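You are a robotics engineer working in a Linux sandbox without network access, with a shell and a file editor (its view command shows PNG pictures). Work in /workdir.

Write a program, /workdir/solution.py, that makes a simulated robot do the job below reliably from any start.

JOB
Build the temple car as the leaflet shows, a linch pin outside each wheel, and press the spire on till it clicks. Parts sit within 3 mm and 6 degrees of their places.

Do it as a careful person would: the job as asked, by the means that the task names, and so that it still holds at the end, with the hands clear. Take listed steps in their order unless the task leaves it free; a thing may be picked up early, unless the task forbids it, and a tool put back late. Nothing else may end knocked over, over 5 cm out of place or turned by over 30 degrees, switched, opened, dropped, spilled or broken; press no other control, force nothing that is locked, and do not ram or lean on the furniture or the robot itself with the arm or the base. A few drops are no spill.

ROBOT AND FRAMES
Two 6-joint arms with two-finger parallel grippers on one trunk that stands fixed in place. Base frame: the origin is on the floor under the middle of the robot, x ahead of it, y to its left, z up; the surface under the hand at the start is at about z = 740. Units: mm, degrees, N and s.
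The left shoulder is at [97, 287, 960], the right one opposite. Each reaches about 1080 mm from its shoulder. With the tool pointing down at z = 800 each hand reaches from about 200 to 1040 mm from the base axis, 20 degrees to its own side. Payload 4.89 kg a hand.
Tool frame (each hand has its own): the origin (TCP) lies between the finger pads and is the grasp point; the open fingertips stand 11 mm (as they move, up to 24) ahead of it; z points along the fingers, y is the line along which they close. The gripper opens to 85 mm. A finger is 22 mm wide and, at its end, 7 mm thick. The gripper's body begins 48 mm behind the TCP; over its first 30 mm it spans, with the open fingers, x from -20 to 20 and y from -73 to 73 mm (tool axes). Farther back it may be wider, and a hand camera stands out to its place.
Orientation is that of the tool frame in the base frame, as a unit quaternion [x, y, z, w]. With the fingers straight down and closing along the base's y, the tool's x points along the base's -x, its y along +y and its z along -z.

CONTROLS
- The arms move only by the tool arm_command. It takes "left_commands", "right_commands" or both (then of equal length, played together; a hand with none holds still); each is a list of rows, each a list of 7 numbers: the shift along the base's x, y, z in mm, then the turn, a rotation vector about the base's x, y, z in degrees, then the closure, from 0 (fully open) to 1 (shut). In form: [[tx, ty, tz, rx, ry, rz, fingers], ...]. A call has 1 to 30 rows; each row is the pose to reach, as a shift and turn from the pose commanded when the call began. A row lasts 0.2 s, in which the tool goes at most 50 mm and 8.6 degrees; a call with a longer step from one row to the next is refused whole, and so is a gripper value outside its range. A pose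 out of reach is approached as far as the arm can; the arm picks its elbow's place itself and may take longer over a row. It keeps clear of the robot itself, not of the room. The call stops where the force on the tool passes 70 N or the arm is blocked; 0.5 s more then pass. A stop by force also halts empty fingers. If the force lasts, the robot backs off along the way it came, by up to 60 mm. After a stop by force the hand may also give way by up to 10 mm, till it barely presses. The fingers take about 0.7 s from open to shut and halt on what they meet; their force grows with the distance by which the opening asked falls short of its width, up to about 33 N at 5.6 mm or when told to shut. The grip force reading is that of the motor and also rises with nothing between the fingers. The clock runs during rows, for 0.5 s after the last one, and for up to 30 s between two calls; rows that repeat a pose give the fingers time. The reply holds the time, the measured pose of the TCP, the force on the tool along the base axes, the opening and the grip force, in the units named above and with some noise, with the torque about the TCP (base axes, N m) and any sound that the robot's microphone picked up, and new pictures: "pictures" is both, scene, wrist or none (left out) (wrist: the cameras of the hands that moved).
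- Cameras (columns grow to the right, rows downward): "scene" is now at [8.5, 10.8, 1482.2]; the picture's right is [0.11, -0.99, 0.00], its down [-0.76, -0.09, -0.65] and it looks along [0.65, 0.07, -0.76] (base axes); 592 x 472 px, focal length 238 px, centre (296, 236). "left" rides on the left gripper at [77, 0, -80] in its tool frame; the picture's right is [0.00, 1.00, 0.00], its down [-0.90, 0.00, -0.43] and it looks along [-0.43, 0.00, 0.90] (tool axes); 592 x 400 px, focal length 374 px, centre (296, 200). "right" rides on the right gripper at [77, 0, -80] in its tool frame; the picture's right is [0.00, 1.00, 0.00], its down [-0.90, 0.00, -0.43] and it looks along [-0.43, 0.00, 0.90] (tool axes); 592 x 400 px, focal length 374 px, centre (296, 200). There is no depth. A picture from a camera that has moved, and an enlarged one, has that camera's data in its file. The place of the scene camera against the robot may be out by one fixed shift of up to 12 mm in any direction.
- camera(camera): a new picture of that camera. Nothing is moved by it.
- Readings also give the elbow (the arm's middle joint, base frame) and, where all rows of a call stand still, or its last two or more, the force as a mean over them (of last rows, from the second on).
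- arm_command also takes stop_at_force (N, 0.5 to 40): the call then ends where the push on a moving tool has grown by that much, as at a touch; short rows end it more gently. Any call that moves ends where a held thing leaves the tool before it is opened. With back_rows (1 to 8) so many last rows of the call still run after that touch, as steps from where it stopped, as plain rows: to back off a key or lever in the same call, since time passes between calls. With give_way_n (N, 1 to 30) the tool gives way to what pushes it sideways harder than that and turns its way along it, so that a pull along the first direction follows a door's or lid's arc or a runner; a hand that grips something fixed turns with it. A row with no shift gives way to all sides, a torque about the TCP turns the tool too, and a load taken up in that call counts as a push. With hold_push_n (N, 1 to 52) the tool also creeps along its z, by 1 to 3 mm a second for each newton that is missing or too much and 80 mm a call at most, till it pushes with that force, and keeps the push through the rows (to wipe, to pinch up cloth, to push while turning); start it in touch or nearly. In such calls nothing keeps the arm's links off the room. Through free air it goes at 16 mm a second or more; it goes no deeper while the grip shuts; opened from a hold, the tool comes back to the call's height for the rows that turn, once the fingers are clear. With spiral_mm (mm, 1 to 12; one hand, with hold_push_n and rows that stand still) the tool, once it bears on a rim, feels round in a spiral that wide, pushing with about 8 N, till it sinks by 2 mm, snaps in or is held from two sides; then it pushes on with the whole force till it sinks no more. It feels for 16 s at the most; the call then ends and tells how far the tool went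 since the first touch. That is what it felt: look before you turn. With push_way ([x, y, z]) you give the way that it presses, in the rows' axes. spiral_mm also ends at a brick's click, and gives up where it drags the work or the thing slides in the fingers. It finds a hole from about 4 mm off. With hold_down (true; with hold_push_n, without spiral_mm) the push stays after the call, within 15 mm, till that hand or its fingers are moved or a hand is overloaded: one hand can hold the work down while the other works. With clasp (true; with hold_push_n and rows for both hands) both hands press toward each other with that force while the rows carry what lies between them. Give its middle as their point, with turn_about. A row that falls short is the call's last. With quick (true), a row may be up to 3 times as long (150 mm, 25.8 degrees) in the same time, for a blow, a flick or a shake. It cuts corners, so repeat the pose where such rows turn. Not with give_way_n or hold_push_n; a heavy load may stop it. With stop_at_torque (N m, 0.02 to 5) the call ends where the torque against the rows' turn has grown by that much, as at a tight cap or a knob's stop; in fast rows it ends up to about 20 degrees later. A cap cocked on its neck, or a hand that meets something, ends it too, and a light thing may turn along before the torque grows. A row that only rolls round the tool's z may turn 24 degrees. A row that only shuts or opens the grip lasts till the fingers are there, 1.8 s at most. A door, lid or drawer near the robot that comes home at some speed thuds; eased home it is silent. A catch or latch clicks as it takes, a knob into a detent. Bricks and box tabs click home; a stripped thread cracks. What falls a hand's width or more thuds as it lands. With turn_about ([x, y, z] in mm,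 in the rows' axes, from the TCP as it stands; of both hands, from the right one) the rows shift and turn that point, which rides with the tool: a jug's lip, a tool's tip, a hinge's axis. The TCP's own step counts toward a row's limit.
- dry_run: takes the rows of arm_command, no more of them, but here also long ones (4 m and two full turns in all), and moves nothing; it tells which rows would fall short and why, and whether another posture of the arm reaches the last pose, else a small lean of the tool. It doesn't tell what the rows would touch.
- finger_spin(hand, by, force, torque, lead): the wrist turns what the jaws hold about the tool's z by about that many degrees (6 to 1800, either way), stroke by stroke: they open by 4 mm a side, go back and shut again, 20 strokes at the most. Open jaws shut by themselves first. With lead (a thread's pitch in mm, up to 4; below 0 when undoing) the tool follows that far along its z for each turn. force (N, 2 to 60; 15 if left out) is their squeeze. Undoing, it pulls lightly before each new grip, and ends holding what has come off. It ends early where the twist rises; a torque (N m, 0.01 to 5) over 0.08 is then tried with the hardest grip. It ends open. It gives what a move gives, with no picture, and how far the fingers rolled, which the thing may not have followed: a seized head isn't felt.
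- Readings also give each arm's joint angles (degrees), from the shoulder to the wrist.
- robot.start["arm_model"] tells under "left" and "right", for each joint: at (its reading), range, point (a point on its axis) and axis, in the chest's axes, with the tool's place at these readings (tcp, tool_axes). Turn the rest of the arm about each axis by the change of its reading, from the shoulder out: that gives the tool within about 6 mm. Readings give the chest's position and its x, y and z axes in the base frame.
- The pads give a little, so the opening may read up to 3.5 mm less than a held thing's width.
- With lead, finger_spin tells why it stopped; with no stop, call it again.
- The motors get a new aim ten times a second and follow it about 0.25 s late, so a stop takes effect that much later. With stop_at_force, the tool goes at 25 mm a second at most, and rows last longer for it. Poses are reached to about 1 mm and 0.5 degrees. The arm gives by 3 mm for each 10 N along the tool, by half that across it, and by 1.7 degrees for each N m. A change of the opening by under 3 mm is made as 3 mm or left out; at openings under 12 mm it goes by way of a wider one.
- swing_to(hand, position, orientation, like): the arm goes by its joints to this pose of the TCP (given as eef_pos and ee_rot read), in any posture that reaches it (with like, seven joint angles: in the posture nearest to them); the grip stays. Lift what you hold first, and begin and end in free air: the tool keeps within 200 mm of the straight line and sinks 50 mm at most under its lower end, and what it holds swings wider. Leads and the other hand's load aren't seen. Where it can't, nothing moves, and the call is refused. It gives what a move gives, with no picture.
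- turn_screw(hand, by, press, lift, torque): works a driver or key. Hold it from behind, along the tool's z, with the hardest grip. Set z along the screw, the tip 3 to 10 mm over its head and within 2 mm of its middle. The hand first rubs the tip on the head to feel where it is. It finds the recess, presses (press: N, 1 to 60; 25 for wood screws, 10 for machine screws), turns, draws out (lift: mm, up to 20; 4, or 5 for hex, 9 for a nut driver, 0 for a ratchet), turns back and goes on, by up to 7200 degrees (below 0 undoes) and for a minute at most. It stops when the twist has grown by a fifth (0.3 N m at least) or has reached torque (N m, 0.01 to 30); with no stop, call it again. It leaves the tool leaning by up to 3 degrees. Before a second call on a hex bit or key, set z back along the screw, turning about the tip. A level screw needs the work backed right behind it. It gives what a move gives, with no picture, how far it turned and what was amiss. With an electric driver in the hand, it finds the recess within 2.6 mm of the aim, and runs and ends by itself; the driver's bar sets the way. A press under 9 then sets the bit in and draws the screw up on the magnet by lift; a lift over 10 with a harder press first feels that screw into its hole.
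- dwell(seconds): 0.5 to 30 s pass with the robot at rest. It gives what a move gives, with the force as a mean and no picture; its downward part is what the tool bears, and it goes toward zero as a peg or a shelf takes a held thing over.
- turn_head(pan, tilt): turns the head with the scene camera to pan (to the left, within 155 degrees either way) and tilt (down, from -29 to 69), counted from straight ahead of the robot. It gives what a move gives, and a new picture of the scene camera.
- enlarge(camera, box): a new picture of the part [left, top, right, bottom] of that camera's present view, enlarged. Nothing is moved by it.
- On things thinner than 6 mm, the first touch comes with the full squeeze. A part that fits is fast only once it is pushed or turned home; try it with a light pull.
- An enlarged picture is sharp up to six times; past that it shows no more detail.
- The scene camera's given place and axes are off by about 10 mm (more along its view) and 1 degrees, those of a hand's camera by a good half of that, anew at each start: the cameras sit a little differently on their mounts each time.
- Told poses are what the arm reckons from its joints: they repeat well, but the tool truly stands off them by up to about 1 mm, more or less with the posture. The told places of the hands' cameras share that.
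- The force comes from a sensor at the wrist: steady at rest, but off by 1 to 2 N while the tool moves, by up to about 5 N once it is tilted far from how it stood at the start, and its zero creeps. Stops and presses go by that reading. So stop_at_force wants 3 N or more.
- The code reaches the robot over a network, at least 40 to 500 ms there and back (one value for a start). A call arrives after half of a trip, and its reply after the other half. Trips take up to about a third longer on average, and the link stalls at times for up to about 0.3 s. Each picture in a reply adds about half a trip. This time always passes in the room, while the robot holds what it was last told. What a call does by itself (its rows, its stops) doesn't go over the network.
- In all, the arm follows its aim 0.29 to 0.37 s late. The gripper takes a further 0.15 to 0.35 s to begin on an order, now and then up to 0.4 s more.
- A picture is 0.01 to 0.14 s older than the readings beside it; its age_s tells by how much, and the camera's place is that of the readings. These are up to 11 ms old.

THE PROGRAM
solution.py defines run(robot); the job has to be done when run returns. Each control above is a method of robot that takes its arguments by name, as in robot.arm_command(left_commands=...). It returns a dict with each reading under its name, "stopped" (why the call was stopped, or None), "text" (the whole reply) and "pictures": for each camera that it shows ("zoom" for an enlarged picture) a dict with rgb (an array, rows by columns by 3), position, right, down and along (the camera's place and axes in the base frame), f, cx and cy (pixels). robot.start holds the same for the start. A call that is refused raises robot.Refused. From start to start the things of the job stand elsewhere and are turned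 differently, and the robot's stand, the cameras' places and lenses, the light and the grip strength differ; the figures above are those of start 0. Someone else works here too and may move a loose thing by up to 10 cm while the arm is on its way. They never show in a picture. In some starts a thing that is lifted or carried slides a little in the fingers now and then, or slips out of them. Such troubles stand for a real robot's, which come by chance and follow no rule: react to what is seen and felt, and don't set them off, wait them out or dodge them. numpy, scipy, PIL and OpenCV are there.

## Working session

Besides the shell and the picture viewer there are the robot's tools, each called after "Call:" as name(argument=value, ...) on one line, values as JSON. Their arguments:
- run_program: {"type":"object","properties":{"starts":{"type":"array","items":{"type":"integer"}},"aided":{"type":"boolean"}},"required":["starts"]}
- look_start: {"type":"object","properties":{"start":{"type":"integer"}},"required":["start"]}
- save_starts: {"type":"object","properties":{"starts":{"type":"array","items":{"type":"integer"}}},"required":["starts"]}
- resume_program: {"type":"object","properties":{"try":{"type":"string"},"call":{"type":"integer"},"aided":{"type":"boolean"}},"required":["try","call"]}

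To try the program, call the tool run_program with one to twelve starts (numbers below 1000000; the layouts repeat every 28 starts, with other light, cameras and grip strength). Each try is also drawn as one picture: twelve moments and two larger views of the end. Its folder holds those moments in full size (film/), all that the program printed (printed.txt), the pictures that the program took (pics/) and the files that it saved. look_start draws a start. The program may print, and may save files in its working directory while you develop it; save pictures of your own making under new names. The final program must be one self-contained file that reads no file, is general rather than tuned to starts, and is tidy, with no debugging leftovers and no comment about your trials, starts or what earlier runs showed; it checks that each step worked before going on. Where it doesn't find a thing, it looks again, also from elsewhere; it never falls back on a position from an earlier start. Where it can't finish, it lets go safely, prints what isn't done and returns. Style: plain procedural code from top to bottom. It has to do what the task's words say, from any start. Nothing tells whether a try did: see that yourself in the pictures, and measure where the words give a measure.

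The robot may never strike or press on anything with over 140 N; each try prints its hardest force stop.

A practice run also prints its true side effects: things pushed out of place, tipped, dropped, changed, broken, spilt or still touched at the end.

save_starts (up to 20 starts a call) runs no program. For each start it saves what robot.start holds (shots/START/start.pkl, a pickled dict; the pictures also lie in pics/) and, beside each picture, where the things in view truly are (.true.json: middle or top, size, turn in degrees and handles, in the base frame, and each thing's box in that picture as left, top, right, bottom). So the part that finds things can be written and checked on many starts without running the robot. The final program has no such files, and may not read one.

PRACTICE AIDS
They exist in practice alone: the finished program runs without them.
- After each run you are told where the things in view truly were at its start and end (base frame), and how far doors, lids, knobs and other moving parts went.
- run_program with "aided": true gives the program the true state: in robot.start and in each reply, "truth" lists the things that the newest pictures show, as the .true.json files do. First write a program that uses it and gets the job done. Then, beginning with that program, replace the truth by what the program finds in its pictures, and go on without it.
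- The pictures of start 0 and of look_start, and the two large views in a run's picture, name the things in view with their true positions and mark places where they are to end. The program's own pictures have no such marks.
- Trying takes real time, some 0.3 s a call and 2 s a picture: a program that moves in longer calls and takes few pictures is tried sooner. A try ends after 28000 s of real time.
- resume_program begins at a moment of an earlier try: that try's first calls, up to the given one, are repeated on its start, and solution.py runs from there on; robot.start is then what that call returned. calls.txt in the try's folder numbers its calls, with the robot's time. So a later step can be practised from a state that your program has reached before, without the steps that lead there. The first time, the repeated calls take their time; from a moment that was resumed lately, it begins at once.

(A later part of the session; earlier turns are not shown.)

```bash
cd /workdir/dev; cat src/55_finding.py
```

```text
# ---------------------------------------------------------------- finding things

def new_thing(name, T):
    return Bag(name=name, shape=SHAPES[name], T=T, state='fixed' if name in RACKS + ('leaflet',) else 'loose',
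               share=0.0, tries=0, stuck=False)


def middle(thing):
    return apply(thing.T, thing.shape.centre)


def resting(name, tilt, yaw, place, floor):
    """The pose of a thing that rests at the height `floor` with its middle over a place."""
    T = turn('z', yaw) @ turn('y', tilt) @ shift(-SHAPES[name].centre)
    lift = 2 if name == 'pillar' and tilt == 0 else 0
    return shift(place[0], place[1], floor + lift - apply(T, SHAPES[name].skin)[:, 2].min()) @ T


def footing(thing):
    """The height of what a thing rests on: the table, or something that stands on it."""
    lowest = cloud([thing])[:, 2].min()
    return lowest + 0.5 if lowest > S.table.z + 4 else S.table.z


def on_table(points, margin=0):
    return (np.abs(apply(inverse(S.table.T), points)[..., :2]) < S.table.half - margin).all(-1)


def outline_table(view):
    """Sets the outline of the table's grey top from a scene picture."""
    grid = np.stack(np.meshgrid(np.arange(250, 1600, 4.0), np.arange(-1100, 1100, 4.0), [S.table.z]), -1)[:, :, 0]
    rgb = cv2.GaussianBlur(sample(view.rgb, project(view, grid)).astype(np.float32), (0, 0), 1) + 1
    value = rgb.mean(2)
    tint = rgb / value[..., None]
    ahead = (np.abs(grid[..., 0] - 750) < 250) & (np.abs(grid[..., 1]) < 550) & (np.ptp(tint, axis=2) < 0.45)
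    if ahead.sum() < 4000:
        raise Trouble('the table is not in view')
    value /= np.median(value[ahead])
    grey = (np.abs(tint - np.median(tint[ahead], axis=0)).max(2) < 0.09) & (value > 0.4) & (value < 1.33)
    labels = ndimage.label(ndimage.binary_opening(grey, np.ones((5, 5))))[0]
    top = grid[(np.bincount(labels[ahead], minlength=labels.max() + 1) > 400)[labels] & (labels > 0)]
    if not len(top):
        raise Trouble('the table is not in view')
    ticks = np.arange(-1500, 1800, 8.0)

    def profiles(yaw):
        return [ndimage.gaussian_filter1d(np.histogram(along, ticks)[0] * 1.0, 1)
                for along in apply(turn('z', -yaw), top).T[:2]]

    yaw = max(np.arange(-20.25, 21, 0.5), key=lambda a: sum((np.diff(p) ** 2).sum() for p in profiles(a)))
    ends = np.array([ticks[np.flatnonzero(p > 0.45 * np.percentile(p[p > 1], 75))[[0, -1]] + (0, 1)]
                     for p in profiles(yaw)])
    S.table.T, S.table.half = turn('z', yaw) @ shift(*ends.mean(1), S.table.z), np.ptp(ends, axis=1) / 2


def find_leaflet(views, centre, span):
    """The leaning board whose border is brightest against what lies around it, within a span of a place."""
    edge = [(0, y, 0, 0, 0, 1) for y in np.linspace(-200, 200, 20)]
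    edge += [(0, s * 215, z, 0, -s, 0) for s in (1, -1) for z in np.linspace(10, 280, 10)]
    points, inward = np.array(edge, float)[:, :3], np.array(edge, float)[:, 3:]
    whites = [cv2.morphologyEx((view.rgb * view.balance).min(2).astype(np.float32), cv2.MORPH_CLOSE, np.ones((5, 5)))
              for view in views]
    best, yaws = np.array(centre, float), np.arange(-21, 22, 3)
    for step in (8, 3):
        ticks = np.arange(-span, span + 1, step)
        places = best + np.stack(np.meshgrid(ticks, ticks, [0]), -1).reshape(-1, 3)
        scores = np.zeros((len(yaws), len(places)))
        for score, yaw in zip(scores, yaws):
            T = turn('z', yaw) @ turn('y', LEAFLET_LEAN)
            for view, white in zip(views, whites):
                on, off = (project(view, places[:, None] + apply(T, points + s * (step + 2) * inward)) for s in (1, -1))
                contrast = np.log((sample(white, on) + 30) / (sample(white, off) + 30)).clip(-0.25, 0.25)
                score += (contrast * inside(view, on) * inside(view, off)).sum(1)
        i, k = np.unravel_index(scores.argmax(), scores.shape)
        best, yaw, yaws, span = places[k], yaws[i], yaws[i] + np.arange(-3, 3.1, 0.75), 12
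    TRACE('leaflet', best.round(), yaw, scores.max().round(1))
    return new_thing('leaflet', shift(best) @ turn('z', yaw) @ turn('y', LEAFLET_LEAN))


def cover(view, mask, thing, margin):
    """Marks the pixels that a thing takes up."""
    points = apply(thing.T, thing.shape.skin)
    ahead = (points - view.T[:3, 3]) @ view.T[:3, 2]
    pixels = project(view, points[ahead > 20])
    shown = inside(view, pixels, 0.01)
    if shown.any():
        marks = np.ones(mask.shape, np.uint8)
        marks[tuple(pixels[shown].astype(int).T[::-1])] = 0
        scale = view.f / np.percentile(ahead[ahead > 20][shown], 20)
        mask |= cv2.distanceTransform(marks, cv2.DIST_L2, 3) <= (2 + margin) * scale + 1


def all_pixels(view):
    height, width = view.rgb.shape[:2]
    return np.stack(np.meshgrid(np.arange(width) + 0.5, np.arange(height) + 0.5), -1).reshape(-1, 2)


def miscoloured(view):
    """The pixels on known things, and just around them, that do not have the colour of those things."""
    maps = colours_of(view)
    height, width = maps.shape[1:]
    things = [t for t in S.things if t.name != 'leaflet']
    pixels = all_pixels(view).reshape(height, width, 2)[::2, ::2]
    due = cast_all(things, view.T[:3, 3], rays_of(view, pixels.reshape(-1, 2)))[1].reshape(pixels.shape[:2])
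    due = cv2.resize(due.astype(np.uint8), (width, height), interpolation=cv2.INTER_NEAREST)
    size = 2 * round(2.5 * view.f / (view.T[2, 3] - S.table.z)) + 1
    on_things, on_fingers = np.zeros((2, height, width), bool)
    for thing in things:
        cover(view, on_things, thing, 0.5)
    cover(view, on_fingers, view.fingers[0], 2)
    for colour, alike in ((RED, [RED]), (GREEN, [GREEN, DARK]), (GOLD, [GOLD, WOOD]), (WOOD, [WOOD, GOLD, CREAM]),
                          (CREAM, [CREAM, WOOD]), (DARK, [DARK, RED]), (HOLE, [DARK, RED, GOLD])):
        near = cv2.dilate((due == colour).astype(np.uint8), np.ones((size, size), np.uint8)) > 0
        on_things &= ~(near & (maps[alike].max(0) > 0.3))
    return on_things & ~on_fingers


def unexplained(view):
    """The pixels in which new things may show: over the table, and clear of all that is known."""
    maps = colours_of(view)
    height, width = maps.shape[1:]
    places = on_level(view, all_pixels(view), S.table.z)
    known = np.zeros((height, width), bool)
    for thing in S.things + view.fingers:
        cover(view, known, thing, 0.5)
    for leaflet in named('leaflet', 'fixed'):
        behind = apply(inverse(leaflet.T), places).reshape(height, width, 3)
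        known |= (behind[..., 0] > 0) & (np.abs(behind[..., 1]) < 228)
    top = on_table(places, 45).reshape(height, width).astype(np.uint8)
    near = on_table(places, -45).reshape(height, width)
    labels = ndimage.label(ndimage.binary_opening(near & ~known & (maps[PLAIN] > 0.7), np.ones((5, 5))))[0]
    bare = (np.bincount(labels.ravel()) > 0.04 * labels.size)[labels] & (labels > 0)
    if bare.any():
        cv2.fillConvexPoly(top, cv2.convexHull(cv2.findNonZero(bare.astype(np.uint8))), 1)
    return ((top > 0) | near & (maps[GREEN] > 0.5) & (maps[DARK] < 0.9)) & ~known


def gains(view):
    """For each colour class: how much each pixel speaks for (1) or against (-1) a thing of that colour."""
    if not hasattr(view, 'gains'):
        maps = colours_of(view)
        fits = maps.copy()
        for due, seen, share in ((GOLD, WOOD, 0.65), (WOOD, GOLD, 0.4), (CREAM, WOOD, 0.6), (WOOD, CREAM, 0.4)):
            fits[due] = np.maximum(fits[due], share * maps[seen])
        unclear = np.maximum(maps[DARK], view.glare)
        view.gains = (1.5 * fits - 0.5 - 0.5 * maps[PLAIN] * (1 - fits)) * (1 - unclear * (1 - fits))
        view.gains[[DARK, PLAIN, HOLE]] = 0
    return view.gains


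def stencil(view, shape, T, others=()):
    """Pixels on a thing, the colours due there, and the area in square mm that each stands for."""
    eye = view.T[:3, 3]
    skin = project(view, apply(T, shape.skin[::7]))
    low, high = skin.min(0), skin.max(0)
    ticks = (np.arange(20) + 0.5) / 20
    pixels = low + np.stack(np.meshgrid(ticks, ticks), -1).reshape(-1, 2) * (high - low)
    rays = rays_of(view, pixels)
    depth, colour = cast(shape, T, eye, rays)
    hit = np.isfinite(depth) & (colour < DARK) & (depth < cast_all(others, eye, rays)[0] + 0.5)
    area = np.prod(high - low) / 400 * (np.linalg.norm(apply(T, shape.centre) - eye) / view.f) ** 2
    return pixels[hit], colour[hit], area


def evidence(view, thing, others=(), mask=None):
    """The area that speaks for a thing at its pose, less that against it, and the area that shows at all."""
    if (middle(thing) - view.T[:3, 3]) @ view.T[:3, 2] < 40:
        return np.zeros(2)
    pixels, colour, area = stencil(view, thing.shape, thing.T, list(others) + view.fingers)
    shown = inside(view, pixels, 1)
    u, v = pixels[shown].astype(int).T
    weight = np.ones(len(u)) if mask is None else mask[v, u]
    return area * np.array([gains(view)[colour[shown], v, u] @ weight, weight.sum()])


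def guesses(view, patch, postures, floor):
    """For each posture (name, tilt, range of turns), the pose that best explains a patch of the picture."""
    v, u = np.nonzero(patch)
    centre = np.array([u.mean(), v.mean()]) + 0.5
    place = on_level(view, centre, floor + 20)[0]
    scale = view.f / np.linalg.norm(place - view.T[:3, 3])
    present = colours_of(view)[:, v, u].sum(1) / scale ** 2
    table = np.pad(gains(view) * view.mask, ((0, 0), (1, 1), (1, 1)))
    limits = np.array(table.shape[:0:-1]) - 1
    closeness = cv2.distanceTransform((~patch).astype(np.uint8), cv2.DIST_L2, 3)
    found = []
    for name, tilt, span in postures:
        shape, best = SHAPES[name], None
        step = max(1, round(scale * max(1.5, shape.radius / 14)))
        spots = np.argwhere(closeness[::step, ::step] < 0.45 * shape.radius * scale)[:, ::-1] * step
        for yaw in np.arange(0, span or 1, 12):
            height = apply(resting(name, tilt, yaw, place, floor), shape.centre)[2]
            T = resting(name, tilt, yaw, on_level(view, centre, height)[0], floor)
            pixels, colour, area = stencil(view, shape, T)
            if np.minimum(np.bincount(colour, minlength=8) * area, present).sum() < 0.2 * len(colour) * area:
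                break
            q = (spots[:, None] + np.floor(pixels - centre + 1.5).astype(int)).clip(0, limits)
            score = table[colour, q[..., 1], q[..., 0]].sum(1) * area
            if best is None or score.max() > best[0]:
                there = on_level(view, spots[score.argmax()] + 0.5, height)[0]
                best = score.max(), name, resting(name, tilt, yaw, there, floor)
        if best and best[0] > 15:
            found.append(best)
    return sorted(found, key=lambda guess: -guess[0])


def shape_area(shape):
    return np.prod(np.sort(np.ptp(shape.skin, axis=0))[1:])


def neighbours(thing, within=60):
    return [t for t in S.things if t is not thing
            and np.linalg.norm(middle(t) - middle(thing)) < t.shape.radius + thing.shape.radius + within]


def buried(thing, host):
    """The share of a thing's surface that lies inside another thing."""
    points, within = cloud([thing])[::5], True
    for eye in middle(host) + 1e4 * np.array([Z, -Z]):
        far = np.linalg.norm(points - eye, axis=1)
        within = within & (cast(host.shape, host.T, eye, (points - eye) / far[:, None])[0] < far - 1)
    return within.mean()


def clashes(thing):
    """The loose things that take up the same room as this one, so that they cannot both be there."""
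    return [t for t in neighbours(thing, 0)
            if t.state == thing.state == 'loose' and max(buried(thing, t), buried(t, thing)) > 0.1]


def level_prior(thing, slack=10):
    """A thing on the table may slide and turn, but hardly rise or tilt."""
    round_upright = thing.name not in RACKS + ('body', 'canopy') and abs(thing.T[2, 2]) > 0.9
    return stiffness([slack, slack, 0.01], [0.003, 0.003, 0.1 if round_upright else 15])


def convincing(agreement, share):
    return min(agreement, share) > 0.25 and agreement + share > 0.85


def patches_in(views, near, within, least=60):
    """The patches of seed pixels that lie in reach and near a place, the largest first."""
    patches = []
    for view in views:
        count, labels, stats, centres = cv2.connectedComponentsWithStats(view.seeds.astype(np.uint8))
        places = on_level(view, centres, S.table.z + 10)
        areas = stats[:, 4] * (np.linalg.norm(places - view.T[:3, 3], axis=1) / view.f) ** 2
        wanted = (areas > least) & (np.hypot(places[:, 0] - SHOULDER[0], np.abs(places[:, 1]) - SHOULDER[1]) < REACH)
        if near is not None:
            wanted &= np.hypot(*(places - near).T[:2]) < within
        patches += [Bag(area=areas[k], view=view, labels=labels, label=k, centre=centres[k:k + 1])
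                    for k in range(1, count) if wanted[k]]
    return sorted(patches, key=lambda patch: -patch.area)


def discover(views, names, near=None, within=150):
    """Adds the things on the table that explain patches for which nothing known accounts."""
    postures = [(name, *rest) for name in names for rest in RESTS[name] + UPSETS.get(name, [])]
    for view in views:
        view.mask = unexplained(view)
        view.seeds = view.mask & (colours_of(view)[RED:CREAM].max(0) > 0.5)
    for _ in range(40 * len(views)):
        patch = next(iter(patches_in(views, near, within)), None)
        if patch is None:
            return
        rivals = guesses(patch.view, patch.labels == patch.label, postures, S.table.z)[:4]
        winner, most = None, 0
        for score, name, T in rivals:
            if score < 0.5 * rivals[0][0]:
                break
            thing = new_thing(name, T)
            seeing = [v for v in views if evidence(v, thing, mask=v.mask)[1] > 30]
            found = fit(thing, seeing, level_prior(thing), neighbours(thing), (5, 2.5, 1.2))
            thing.T, thing.share = found.T, found.share
            for_it, shown = sum((evidence(v, thing, mask=v.mask) for v in seeing), np.zeros(2))
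            TRACE(name, round(T[2, 2], 1), middle(thing).round(), 'score', round(score), 'for', round(for_it), 'of', round(shown), 'share', round(found.share, 2), found.count)
            merit = for_it * (0.5 + found.share) * all(t.share < found.share for t in clashes(thing))
            if convincing(for_it / max(shown, 0.3 * shape_area(thing.shape)), found.share) and merit > most:
                winner, most = thing, merit
        TRACE('->', winner and winner.name)
        if winner is None:
            patch.view.seeds &= patch.labels != patch.label
            continue
        for thing in clashes(winner):
            lose(thing)
        S.things.append(winner)
        for view in views:
            known = ~view.mask
            cover(view, known, winner, 0.5)
            view.mask = ~known
            view.seeds &= view.mask


def bright_colours(name):
    return [c for c in np.unique(SHAPES[name].lathes[0].colours) if c < WOOD] + [GOLD] * (name == 'canopy')


def stray_patches(views, name, colours, near, within):
    """Patches in the colours of a part for which no known thing accounts, each with the place that it lies over."""
    for view in views:
        view.mask = unexplained(view) | miscoloured(view)
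        seeds = view.mask & (colours_of(view)[colours].max(0) > 0.5)
        view.seeds = ndimage.binary_opening(seeds, np.ones((2, 2)))
    patches = [p for p in patches_in(views, near, within, 15) if p.area < 2 * shape_area(SHAPES[name])]
    for patch in patches:
        eye, ray = patch.view.T[:3, 3], rays_of(patch.view, patch.centre)
        patch.place = eye + ray[0] * min(cast_all(S.things, eye, ray)[0][0], (S.table.z - eye[2]) / ray[0, 2])
    return patches


def suspects(views, name, near=None, within=150):
    """The places at which the views show most of a part's colours for no known reason."""
    patches, places = stray_patches(views, name, bright_colours(name), near, within), []
    for patch in patches:
        patch.weight = sum(p.area ** 0.5 for p in patches if np.linalg.norm(p.place - patch.place) < 25)
    for patch in sorted(patches, key=lambda patch: -patch.weight):
        if on_table(patch.place, -35) and all(np.linalg.norm(patch.place - place) > 45 for place in places):
            places.append(patch.place)
    return places


def discover_perched(views, name, near):
    """Adds a part that lies at any height and tilt, on other things or against them, if several views agree on it."""
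    postures = [(name, 0, 0), (name, 180, 0)] + [(name, tilt, 360) for tilt in (25, 50, 72, 90, 108, 130, 155)]
    trials, best = [], None
    for patch in stray_patches(views, name, bright_colours(name) + [WOOD] * (name == 'pin'), near, 120)[:4]:
        for _, _, T in guesses(patch.view, patch.labels == patch.label, postures, patch.place[2]):
            way = unit(patch.view.T[:3, 3] - apply(T, SHAPES[name].centre))
            row = [new_thing(name, shift(far * way) @ T)
                   for far in np.arange(max(-45, (S.table.z - patch.place[2]) / way[2]), 46, 4)]
            others = neighbours(row[len(row) // 2], 120)
            scores = [sum(evidence(view, trial, others, view.mask)[0] for view in views) for trial in row]
            trials.append((max(scores), row[np.argmax(scores)], others))
    for _, trial, others in sorted(trials, key=lambda trial: -trial[0])[:6]:
        found = fit(trial, views, stiffness([5, 5, 5], [12, 12, 12]), others, (5, 2.5, 1.2, 0.8))
        for_it, shown = np.array([evidence(view, found, others, view.mask) for view in views]).T
        trial.T, trial.share = found.T, found.share
        TRACE('perched', name, middle(found).round(), 'tilt', angle(found.T[:3, 2], Z), 'share', found.share, found.count, 'for', for_it.round(), 'of', shown.round())
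        agreed = for_it.sum() > 0.45 * shown.sum() and (for_it > 0.08 * shape_area(trial.shape)).sum() > 1
        if agreed and trial.share > (best.share if best else 0.42) and cloud([trial])[:, 2].min() > S.table.z - 2:
            best = trial
    if best:
        S.things.append(best)


def gap_to(thing, others):
    return cKDTree(cloud([thing])).query(cloud(others), distance_upper_bound=10)[0].min(initial=10)


def fit_leaning(view, thing, others):
    """The best fit for a thing that does not lie flat, but has one side raised by something else."""
    centre, starts = middle(thing), [thing.T]
    sight = view.T[:3, 3] - centre
    for yaw in heading(thing.T[:3, 2]) + np.arange(90, 450, 60):
        T = about(centre, turn(turn('z', yaw)[:3, 0], 14)) @ thing.T
        starts.append(shift(sight / sight[2] * (S.table.z - apply(T, thing.shape.skin)[:, 2].min())) @ T)
    fits = [fit(Bag(shape=thing.shape, T=T), [view], stiffness([4, 4, 3], [8, 8, 8]), others, (4, 2.5, 1.2, 0.8))
            for T in starts]
    return max(fits, key=lambda found: found.share * (cloud([found])[:, 2].min() > S.table.z - 1.5))


def confirm(view, thing):
    """Refits a thing that should show in the view. Tells whether it is there; None if too little of it shows."""
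    others = neighbours(thing, 120)
    for_it, shown = evidence(view, thing, others)
    if shown < 0.3 * shape_area(thing.shape) and (shown < 150 or for_it > -0.3 * shown):
        return None
    found = fit(thing, [view], level_prior(thing, 6), others, (5, 2.5, 1.2, 0.8))
    if found.share < 0.6:
        unmoved = fit(thing, [view], level_prior(thing, 6), others, (1.5, 0.8))
        found = unmoved if unmoved.share > found.share - 0.1 else found
    if found.share < 0.6 and thing.state == 'loose' and for_it > 0 and gap_to(found, others) < 8:
        leaning = fit_leaning(view, found, others)
        better = leaning.share > max(0.7, found.share + 0.2) and leaning.count > 0.6 * found.count
        if better and cloud([leaning])[:, 2].min() > S.table.z - 1.5:
            found = leaning
    for_it, shown = evidence(view, found, others)
    TRACE('confirm', thing.name, middle(found).round(1), 'moved', (middle(found) - middle(thing)).round(1), 'agree', for_it / max(shown, 1), 'share', found.share, found.count)
    if not convincing(for_it / max(shown, 1), found.share):
        return False
    thing.T, thing.share = found.T, found.share
    return True


def lose(thing):
    """Strikes a thing off the list, and notes that it has to be looked for."""
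    S.things.remove(thing)
    S.lost.append(thing)


def count_over(name):
    """How many more things of a name are listed than the leaflet asks for."""
    return sum(t.name == name for t in S.things) - sum(slot.name == name for slot in S.slots)


def short_of(name):
    return count_over(name) < 0


def review(view, near, within=110):
    """Brings the list of things on the table up to date around a place."""
    for thing in [t for t in S.things if t.state in ('loose', 'fixed') and t.name != 'leaflet']:
        if np.linalg.norm((middle(thing) - near)[:2]) < within and confirm(view, thing) is False:
            for_it, shown = evidence(view, thing, neighbours(thing, 120))
            if for_it < -0.6 * shown or thing.state == 'loose' and (thing.share > 0.6 or for_it < 0.3 * shown):
                lose(thing)
    discover([view], [name for name in RESTS if name != 'body'], near, within + 30)
```

```bash
cd /workdir/dev; cat src/60_looking.py src/50_motion.py
```

```text
# ---------------------------------------------------------------- looking with the hands' cameras

def hand_view(hand, picture):
    """A hand camera's picture, placed where the arm's readings put the camera."""
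    view = make_view(picture, np.eye(4), S.balance[hand])
    view.tool = pose(view.told[:3, :3] @ CAMERA[:3, :3].T, tool(hand)[:3, 3])
    view.told = view.tool @ CAMERA
    view.T = view.told @ S.fix[hand]
    view.fingers = [fingers_at(hand, view.tool)]
    KEEP(hand, view)
    return view


@lru_cache(maxsize=None)
def finger_shape(width):
    return solid([], finger_blocks(width))


def fingers_at(hand, T):
    """A hand's fingers, as far open as they are now, as a thing at the pose T."""
    return Bag(shape=finger_shape(round(width_of(hand), 1)), T=T)


def look(hand, points=None):
    """A new picture; with points, an enlarged one of the part that holds them."""
    if points is None:
        return hand_view(hand, note(S.robot.camera(camera=hand))['pictures'][hand])
    lens = S.lens[hand]
    lens.T = tool(hand) @ CAMERA @ S.fix[hand]
    pixels, size = project(lens, points), np.array(lens.rgb.shape[1::-1])
    half = size * np.clip(((np.ptp(pixels, axis=0) + 24) / size).max(), 1 / 5.8, 1) / 2
    centre = np.clip((pixels.min(0) + pixels.max(0)) / 2, half, size - half)
    box = [int(round(x)) for x in (*(centre - half), *(centre + half))]
    return hand_view(hand, note(S.robot.enlarge(camera=hand, box=box))['pictures']['zoom'])


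def outward(hand, place, degrees):
    """The turn that makes downward fingers point away from the shoulder, for more reach."""
    return turn(np.cross(place - shoulder(hand), Z), degrees)


def vantage(hand, target, yaw, far, lean=10, aside=0):
    """A clear pose in reach from which the camera, on the side of `yaw`, sees the target; or None."""
    blocks, points = blocks_of(hand), thinned(cloud([t for t in S.things if t is not S.held[hand]], target, 600))
    for slant in (0, 15, 30):
        R = outward(hand, target, slant) @ downward(yaw, lean)
        T = shift(target - apply(R @ CAMERA, (aside, -0.06 * far - abs(aside) / 3, far))) @ R
        if reaches(hand, T, 3) and room(hand, T, blocks, points) > 30:
            return T
    return None


def view_of(hand, target, far=260):
    """Takes the camera to where it sees a place, by the shortest turn of the wrist."""
    now = heading(S.aim[hand][:3, 0])
    for extra in (0, 80, 160):
        for yaw in now + np.array([0, 45, -45, 90, -90, 135, -135, 180]):
            T = vantage(hand, target, yaw, far + extra)
            if T is not None:
                travel(hand, T, None if S.held[hand] else FULL_OPENING)
                return look(hand)
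    raise Trouble('the %s hand cannot get a view' % hand)


def go_around(target, far):
    """Takes a camera to three sides of a place that are far apart, and yields the hand at each."""
    used = []
    for _ in range(3):
        spots = [(min([abs(wrap(yaw - u)) for u in used] + [150]) - abs(lean + 15) + 10 * (yaw % 90 > 0)
                  - 40 * (distance(S.aim[hand], rest_pose(hand)) < 10), yaw, hand, lean)
                 for yaw in range(0, 360, 45) for hand in HANDS for lean in (-15, 0)]
        for _, yaw, hand, lean in sorted(spots, reverse=True):
            T = vantage(hand, target, heading(S.body.T[:3, 0]) + yaw, far, lean)
            if T is not None:
                used.append(yaw)
                travel(hand, T, FULL_OPENING)
                yield hand
                break


def nearer_hand(place):
    return 'left' if place[1] > 0 else 'right'


def named(name, state='loose'):
    return [t for t in S.things if t.name == name and t.state == state]


def rest_both():
    for hand in sorted(HANDS, key=lambda h: -S.aim[h][2, 3]):
        if distance(S.aim[hand], rest_pose(hand)) > 10:
            travel(hand, rest_pose(hand), alone=False)


def find_body():
    """Finds table, leaflet and car body in the scene camera's picture, turning the head if need be."""
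    for head in (None, (0, 48), (15, 42), (-15, 42)):
        reply = S.robot.camera(camera='scene') if head is None else S.robot.turn_head(pan=head[0], tilt=head[1])
        picture = note(reply)['pictures']['scene']
        view = make_view(picture, np.eye(4), grey_balance(np.asarray(picture['rgb'])))
        KEEP('scene', view)
        try:
            outline_table(view)
        except Trouble:
            continue
        S.things = [find_leaflet([view], S.table.T[:3, 3], 300)]
        discover([view], ['body'])
        del S.things[2:]
        if named('body'):
            return
    if not S.things:
        raise Trouble('the table is not found')
    survey()
    S.surveys = 0
    if not named('body'):
        raise Trouble('the car body is not found')


def car_parts():
    return [t for t in S.things if t.state in ('base', 'mounted')]


def seek_car(view, span=150):
    """The pose near the recorded one at which the car's colours from above agree best with a view, and how well."""
    ticks = np.arange(-87.5, 88, 7)
    eye = middle(S.body) + 1e4 * Z
    rays = apply(S.body.T, [(x, y, DECK) for x in ticks for y in ticks]) - eye
    rays /= np.linalg.norm(rays, axis=1, keepdims=True)
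    depth, colour = cast_all(car_parts(), eye, rays)
    points, colour = eye + depth[colour < DARK, None] * rays[colour < DARK], colour[colour < DARK]
    table = np.pad(gains(view), ((0, 0), (1, 1), (1, 1)))
    move, yaws = np.eye(4), np.arange(-180, 180, 9)
    for step in (10, 2.5):
        ticks = np.arange(-span, span + 1, step)
        shifts = np.stack(np.meshgrid(ticks, ticks, [0]), -1).reshape(-1, 3) + move[:3, 3]
        scores = np.zeros((len(yaws), len(shifts)))
        for score, yaw in zip(scores, yaws):
            moved = apply(about(middle(S.body), turn('z', yaw)), points) + shifts[:, None]
            q = (project(view, moved) + 1).astype(int).clip(0, np.array(table.shape[:0:-1]) - 1)
            score += table[colour, q[..., 1], q[..., 0]].mean(1) - abs(yaw) / 4000
        i, k = np.unravel_index(scores.argmax(), scores.shape)
        move, yaw, yaws, span = shift(shifts[k]), yaws[i], yaws[i] + np.arange(-8, 9, 2), 12.5
    return move @ about(middle(S.body), turn('z', yaw)) @ S.body.T, scores.max()


def refit_car(view, least=0.55):
    """Takes the poses of body and canopy from a view. Tells whether either was found in it."""
    slack = 8
    for thing in [S.body] + named('canopy', 'mounted'):
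        prior = stiffness([slack, slack, 0.15], [0.03, 0.03, 0.5 + slack / 2])
        found = fit(thing, [view], prior, [t for t in S.things if t is not thing], (6, 3, 1.5, 0.8)[slack < 8:])
        TRACE('car', thing.name, found.share, found.count, 'moved', found.T[:3, 3] - thing.T[:3, 3], turned(found.T, thing.T))
        if found.share > least and found.count > 50:
            if slack == 8:
                place_body(levelled(found.T @ inverse(thing.T) @ S.body.T))
            if thing is not S.body:
                thing.T = found.T
            slack = 1
    return slack == 1


def sight_body(hand):
    """Looks at the car from above, wherever it now stands nearby, and takes its pose from that picture."""
    before = S.body.T
    for far in (260, 380, 480):
        view = view_of(hand, middle(S.body), far + max(middle(t)[2] for t in car_parts()) - S.table.z)
        if not S.calibrated[hand]:
            view.balance = S.balance[hand] = grey_balance(view.rgb)
        T, agreement = seek_car(view)
        TRACE('seek', T[:3, 3] - before[:3, 3], turned(T, before), agreement)
        place_body(T)
        if agreement > 0.35 and refit_car(view, 0.25):
            S.ready = S.ready and distance(S.body.T, before) < 15 and turned(S.body.T, before) < 8
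            return
        place_body(before)
    raise Trouble('the car body is not where it was seen')


def keep_track(hand, view):
    """Refits the car to a view, or else finds it anew. Tells whether it was in the view as expected."""
    if refit_car(view):
        return True
    sight_body(other(hand) if S.held[hand] else hand)
    return False


def car_is_off(view):
    """Whether a view shows that the car is not where it is recorded."""
    others = [t for t in S.things if t is not S.body]
    found = fit(S.body, [view], stiffness([1, 1, 0.15], [0.03, 0.03, 1]), others, (3, 1.5, 0.8))
    if found.count > 40:
        return found.share < 0.18
    view.seeds = unexplained(view) & (colours_of(view)[RED] > 0.5)
    return bool(patches_in([view], middle(S.body), 250, 2500))


def look_below(hand, place, within=110):
    """Brings the records up to date, the car's too, around a place under the hand."""
    view, here, opening = look(hand), S.aim[hand], S.opening[hand]
    if car_is_off(view):
        TRACE('car is off')
        sight_body(hand)
        travel(hand, here, opening)
    review(view, place, within)


def levelled(T):
    return shift(*T[:2, 3], S.table.z) @ turn('z', heading(T[:3, 0]))


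def place_body(T):
    """Records the body's pose, and with it that of every part on it."""
    S.body.T = T
    for thing in S.things:
        if thing.state == 'mounted':
            thing.T = T @ thing.seat


def touch_deck(hand):
    """The body's pose with the height at which the shut fingers feel its deck; None if they cannot."""
    for y, yaw in [(y, heading(S.aim[hand][:3, 0]) + a) for a in (0, 90, -90, 180) for y in (58, -58)]:
        T = shift(apply(S.body.T, (0, y, DECK + fingertip(0)))) @ downward(yaw)
        if reaches(hand, shift(0, 0, 45) @ T) and room(hand, T, hand_blocks(0), surroundings(hand, [S.body])) > 15:
            travel(hand, shift(0, 0, 45) @ T, 0)
            touched = feel(hand, [shift(0, 0, 6) @ T], 4) or feel(hand, [shift(0, 0, -8) @ T], 3, 1.5)
            rise = tool(hand)[2, 3] - T[2, 3]
            TRACE('deck', hand, touched, rise, force_on(hand))
            glide(hand, shift(0, 0, 45) @ T, 30, 0)
            return shift(0, 0, rise) @ S.body.T if touched and abs(rise) < 8 else None
    return None


def calibrate(hand):
    """Works out how the camera sits on the hand, from views all round the body and a touch on its deck."""
    for _ in range(3):
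        sight_body(hand)
        first = heading(S.aim[hand][:3, 0])
        poses = [vantage(hand, middle(S.body), first + 60 * k, 270, (15, 0, 10)[k % 3], (80, -80)[k % 2])
                 for k in range(6)]
        poses = sorted((T for T in poses if T is not None), key=lambda T: solve_arm(hand, T).joints[5])
        views, fits = [], []
        for T in poses[::1 if solve_arm(hand, S.aim[hand]).joints[5] < 0 else -1]:
            travel(hand, T)
            view = look(hand)
            found = fit(S.body, [view], level_prior(S.body, 20), stages=(14, 7))
            found = fit(found, [view], stiffness([10, 10, 10], [2, 2, 5]), stages=(5, 2.5, 1.2, 0.8))
            TRACE('cal', hand, (found.T[:3, 3] - S.body.T[:3, 3]).round(1), round(found.share, 2))
            if found.share > 0.5:
                views.append(view)
                fits.append(found)
        if len(views) < 3:
            continue
        S.fix[hand], T = solve_mount(views, fits, S.body.T, 3)
        place_body(T)
        touched = touch_deck(hand)
        if touched is not None:
            S.fix[hand], T = solve_mount(views, fits, touched, 0.1)
            place_body(T)
            S.heights.append(T[2, 3])
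            S.table.z = float(np.mean(S.heights))
        misses = [np.linalg.norm(apply(v.told @ S.fix[hand] @ inverse(v.T) @ f.T, f.shape.centre) - middle(S.body))
                  for v, f in zip(views, fits)]
        TRACE('fix', hand, S.fix[hand][:3, 3].round(2), np.degrees(rotation_vector(S.fix[hand])).round(2), T[:3, 3].round(2), np.round(misses, 2))
        if max(misses) < 2.5:
            S.calibrated[hand] = True
            return
    raise Trouble('the %s camera could not be calibrated' % hand)


def survey():
    """Looks over the whole table with both hands, and lists afresh what lies on it."""
    rest_both()
    near = apply(S.table.T, (-S.table.half[0], 0, 0))
    yaw, lean, ahead, aside = ((180, 12, 40, 0), (180, -5, -60, 70), (150, 20, 130, -70))[S.surveys % 3]
    height = max(390, max(apply(t.T, t.shape.skin)[:, 2].max() for t in S.things) - S.table.z + 140)
    views = []
    for row, column in ((0, 1), (0, -1), (1, -1), (1, 1)):
        goals = {}
        for hand in HANDS:
            eye = near + (ahead + 190 * row, aside + side(hand) * 310 + column * 155, 0)
            eye[2] = S.table.z + height
            for back in range(0, 400, 20):
                R = downward(180 + side(hand) * (180 - yaw), lean - 6 * row - back / 8)
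                goals[hand] = shift(eye - (back, 0, 0) - apply(R, CAMERA[:3, 3])) @ R
                if reaches(hand, goals[hand], 3):
                    break
            S.opening[hand] = S.opening[hand] if S.held[hand] else FULL_OPENING
        reply = play({hand: by_joints(hand, S.aim[hand], goals[hand]) for hand in HANDS}, pictures='wrist')
        if reply['stopped']:
            raise Trouble(reply['stopped'])
        views += [hand_view(hand, reply['pictures'][hand]) for hand in HANDS]
    leaflet = find_leaflet(views, named('leaflet', 'fixed')[0].T[:3, 3] * (1, 1, 0) + S.table.z * Z, 40)
    old = [t for t in S.things if t.state in ('loose', 'fixed') and t.name != 'leaflet']
    S.things = [leaflet] + [t for t in S.things if t.state not in ('loose', 'fixed')]
    discover(views, [name for name in RESTS if name != 'body' or not S.body])
    for thing in old:
        apart = all(np.linalg.norm(middle(t) - middle(thing)) > 15 for t in S.things)
        if apart and thing.state == 'loose' and short_of(thing.name) and any(confirm(view, thing) for view in views):
            S.things.append(thing)
    S.surveys += 1
    TRACE('survey', *['\n  %s %s tilt %.0f %.2f' % (t.name, middle(t).round(), angle(t.T[:3, 2], Z), t.share) for t in S.things])
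    return views


def begin(robot):
    S.robot, S.readings = robot, dict(robot.start)
    S.table, S.things, S.body, S.heights, S.site = Bag(z=740.0), [], None, [], None
    S.slots, S.inspected, S.ready, S.clicked = leaflet_steps(), set(), False, False
    S.lost, S.used_places, S.failed_grasps, S.surveys, S.falls = [], [], [], 0, 0
    S.aim = {hand: tool(hand) for hand in HANDS}
    S.opening = {hand: width_of(hand) for hand in HANDS}
    S.held = {hand: None for hand in HANDS}
    S.fix = {hand: np.eye(4) for hand in HANDS}
    S.calibrated = {hand: False for hand in HANDS}
    S.balance = {hand: np.ones(3, np.float32) for hand in HANDS}
    S.lens = {hand: make_view(robot.start['pictures'][hand], np.eye(4), None) for hand in HANDS}
# ---------------------------------------------------------------- moving

S = Bag()


class Trouble(Exception):
    """A step did not go as planned."""


def note(reply):
    """Records a reply's readings and sounds; once something has fallen, the car is due to be inspected again."""
    S.readings.update(reply)
    heard = str(reply.get('heard', ''))
    S.clicked = 'pop' not in heard and (S.clicked or 'snap' in heard or 'click' in heard)
    if 'thud' in heard:
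        S.falls += 1
        S.inspected.clear()
    return reply


def tool(hand):
    return pose(Rotation.from_quat(S.readings[hand + '_ee_rot']).as_matrix(), S.readings[hand + '_eef_pos'])


def width_of(hand):
    return S.readings[hand + '_grip_width']


def force_on(hand):
    return np.array(S.readings[hand + '_ft_force'], float)


def between(A, B, share):
    T = rotation(share * rotation_vector(B @ inverse(A))) @ A
    T[:3, 3] = A[:3, 3] + share * (B[:3, 3] - A[:3, 3])
    return T


def distance(A, B):
    return float(np.linalg.norm(A[:3, 3] - B[:3, 3]))


def turned(A, B):
    return float(np.degrees(np.linalg.norm(rotation_vector(B @ inverse(A)))))


def straight(A, B, step=44):
    count = int(np.ceil(max(distance(A, B) / step, turned(A, B) / min(7.5, step), 1e-6)))
    return [between(A, B, (k + 1) / count) for k in range(count)]


def by_joints(hand, A, B, step=44):
    """A straight way for the TCP, on which the wrist turns the way round that its joints allow."""
    a, b = solve_arm(hand, A), solve_arm(hand, B)
    if a is None or b is None:
        return straight(A, B, step)

    def at(share):
        return pose(tool_axes(hand, a.joints + share * (b.joints - a.joints)),
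                    A[:3, 3] + share * (B[:3, 3] - A[:3, 3]))

    rate = 8 * max(turned(at(k / 8), at((k + 1) / 8)) for k in range(8))
    count = int(np.ceil(max(distance(A, B), rate * 5.9, 1e-6) / step))
    return [at((k + 1) / count) for k in range(count)]


def command_row(hand, T):
    """The row of arm_command that takes a hand from its present aim to a pose."""
    move, twist = T[:3, 3] - S.aim[hand][:3, 3], np.degrees(rotation_vector(T @ inverse(S.aim[hand])))
    return [*map(float, move), *map(float, twist), max(0.0, 1 - S.opening[hand] / FULL_OPENING)]


def play(ways, pause=2, **options):
    """Plays a list of tool poses for each given hand, in as many calls as that takes."""
    length = max(len(way) for way in ways.values()) + pause
    ways = {hand: way + way[-1:] * (length - len(way)) for hand, way in ways.items()}
    done = 0
    while done < length:
        end = done + 1
        while end < min(length, done + 30) and all(turned(S.aim[h], way[end]) < 160 for h, way in ways.items()):
            end += 1
        commands = {hand + '_commands': [command_row(hand, T) for T in way[done:end]] for hand, way in ways.items()}
        reply = note(S.robot.arm_command(**commands, **options))
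        for hand, way in ways.items():
            trust = 1.0 if reply['stopped'] or distance(way[end - 1], tool(hand)) > 4 else 0.4 * (end == length)
            S.aim[hand] = between(way[end - 1], tool(hand), trust)
        for hand in HANDS:
            if S.held[hand]:
                S.held[hand].T = tool(hand) @ S.held[hand].hold
        if reply['stopped']:
            break
        done = end
    return reply


def follow(ways, pause=2):
    """Plays ways through free air, where nothing should stop the hands."""
    stopped = play(ways, pause)['stopped']
    if stopped:
        raise Trouble(stopped)


def glide(hand, T, step=20, pause=2):
    follow({hand: straight(S.aim[hand], T, step)}, pause)


def feel(hand, stops, force, step=5):
    """Goes straight from stop to stop unless it meets something. Tells whether it did."""
    way = [T for A, B in zip([S.aim[hand]] + stops, stops) for T in straight(A, B, step)]
    return bool(play({hand: way}, 1, stop_at_force=force)['stopped'])


def set_fingers(hand, opening):
    S.opening[hand] = float(np.clip(opening, 0, FULL_OPENING))
    play({hand: [S.aim[hand]]}, 1)


def surroundings(hand, without=()):
    """Points on all that this hand has to keep clear of."""
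    things = [t for t in S.things if t is not S.held[hand] and t not in without]
    return np.r_[cloud(things), hand_cloud(other(hand), tool(other(hand)), width_of(other(hand)))]


def load_blocks(hold, shape):
    """The room that a held thing takes, in tool axes, as slices across the fingers."""
    points = apply(hold, shape.skin)
    cuts = np.linspace(points[:, 1].min(), points[:, 1].max(), 8)
    slices = [points[(points[:, 1] > a - 1.3) & (points[:, 1] < b + 1.3)] for a, b in zip(cuts[:-1], cuts[1:])]
    return np.array([[*p.min(0), *p.max(0), DARK] for p in slices if len(p)])


def room(hand, T, blocks, points):
    """How far the hand, with these blocks, and its arm stay from the points and the table."""
    return min(block_gap(blocks, apply(inverse(T), points)), arm_gap(hand, T, points) + 10,
               apply(T, block_corners(blocks))[:, 2].min() - S.table.z + 4)


def blocks_of(hand):
    held = S.held[hand]
    if held:
        return np.r_[hand_blocks(width_of(hand)), load_blocks(held.hold, held.shape)]
    return hand_blocks(*sorted((width_of(hand), S.opening[hand])))


def raised(hand, T, z):
    """The pose straight above T at this height, or as high as the arm reaches."""
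    poses = (shift(0, 0, rise) @ T for rise in np.arange(z - T[2, 3], 0, -10))
    return next((P for P in poses if reaches(hand, P, -2)), T)


def route(hand, goal):
    """The lowest clear way to a pose: straight, or up, across and down. It is slow where room is short."""
    start, blocks, points = S.aim[hand], blocks_of(hand), thinned(surroundings(hand), 5)
    ends = []
    for T in (start, goal):
        gaps = [room(hand, shift(0, 0, up) @ T, blocks, points) for up in (0, 10, 20, 40)]
        gap = min(gaps) if min(gaps) > 1.2 else gaps[0]
        ends.append((T, min(0.6 * gap, gap - 1)))

    def leg(A, B):
        way, owed, before = [], 0, A
        for T in by_joints(hand, A, B, 10.9):
            gap = room(hand, T, blocks, points) if reaches(hand, T, -4) else -100
            if gap < min(24, *(least + np.hypot(*(T - end)[:2, 3]) / 3 for end, least in ends)):
                return None
            care = 1 if gap > 25 else 2 if gap > 10 else 4
            owed += care
            if owed > 4:
                way.append(before)
                owed = care
            before = T
        return way + [B]

    way = leg(start, goal)
    if way:
        return way
    heights = np.arange(min(start[2, 3], goal[2, 3]) + 25, S.table.z + 480, 25)
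    offsets, cautions = ((0, 0), (70, 0), (0, 70), (140, 70)), (True, False) if S.held[hand] else (False,)
    for over_table, (back, ahead), z, pull in product(cautions, offsets, heights, (0, 60, 140)):
        first, last = start @ shift(0, 0, -back), goal @ shift(0, 0, -ahead)
        A, B = (raised(hand, T, z) for T in (first, last))
        C, D = (raised(hand, shift(pull * unit((shoulder(hand) - T[:3, 3]) * (1, 1, 0))) @ T, z) for T in (A, B))
        if over_table and pull and not on_table(np.array([C[:3, 3], D[:3, 3]]), 30).all():
            continue
        stops, way = [start, first, A, C, D, B, last, goal], []
        for P, Q in zip(stops[:-1], stops[1:]):
            steps = leg(P, Q) if distance(P, Q) + turned(P, Q) > 0.5 else []
            if steps is None:
                break
            way += steps + steps[-1:]
        else:
            return way[:-1]
    raise Trouble('no clear way for the %s hand' % hand)


def rest_pose(hand):
    return shift(430, side(hand) * 560, S.table.z + 270) @ downward(180)


def travel(hand, goal, opening=None, alone=True):
    """Takes a hand through free air to a pose; the other one first gets out of the way."""
    if alone and distance(S.aim[other(hand)], rest_pose(other(hand))) > 10:
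        travel(other(hand), rest_pose(other(hand)), alone=False)
    if opening is not None:
        S.opening[hand] = float(min(opening, FULL_OPENING))
    follow({hand: route(hand, goal)})
```

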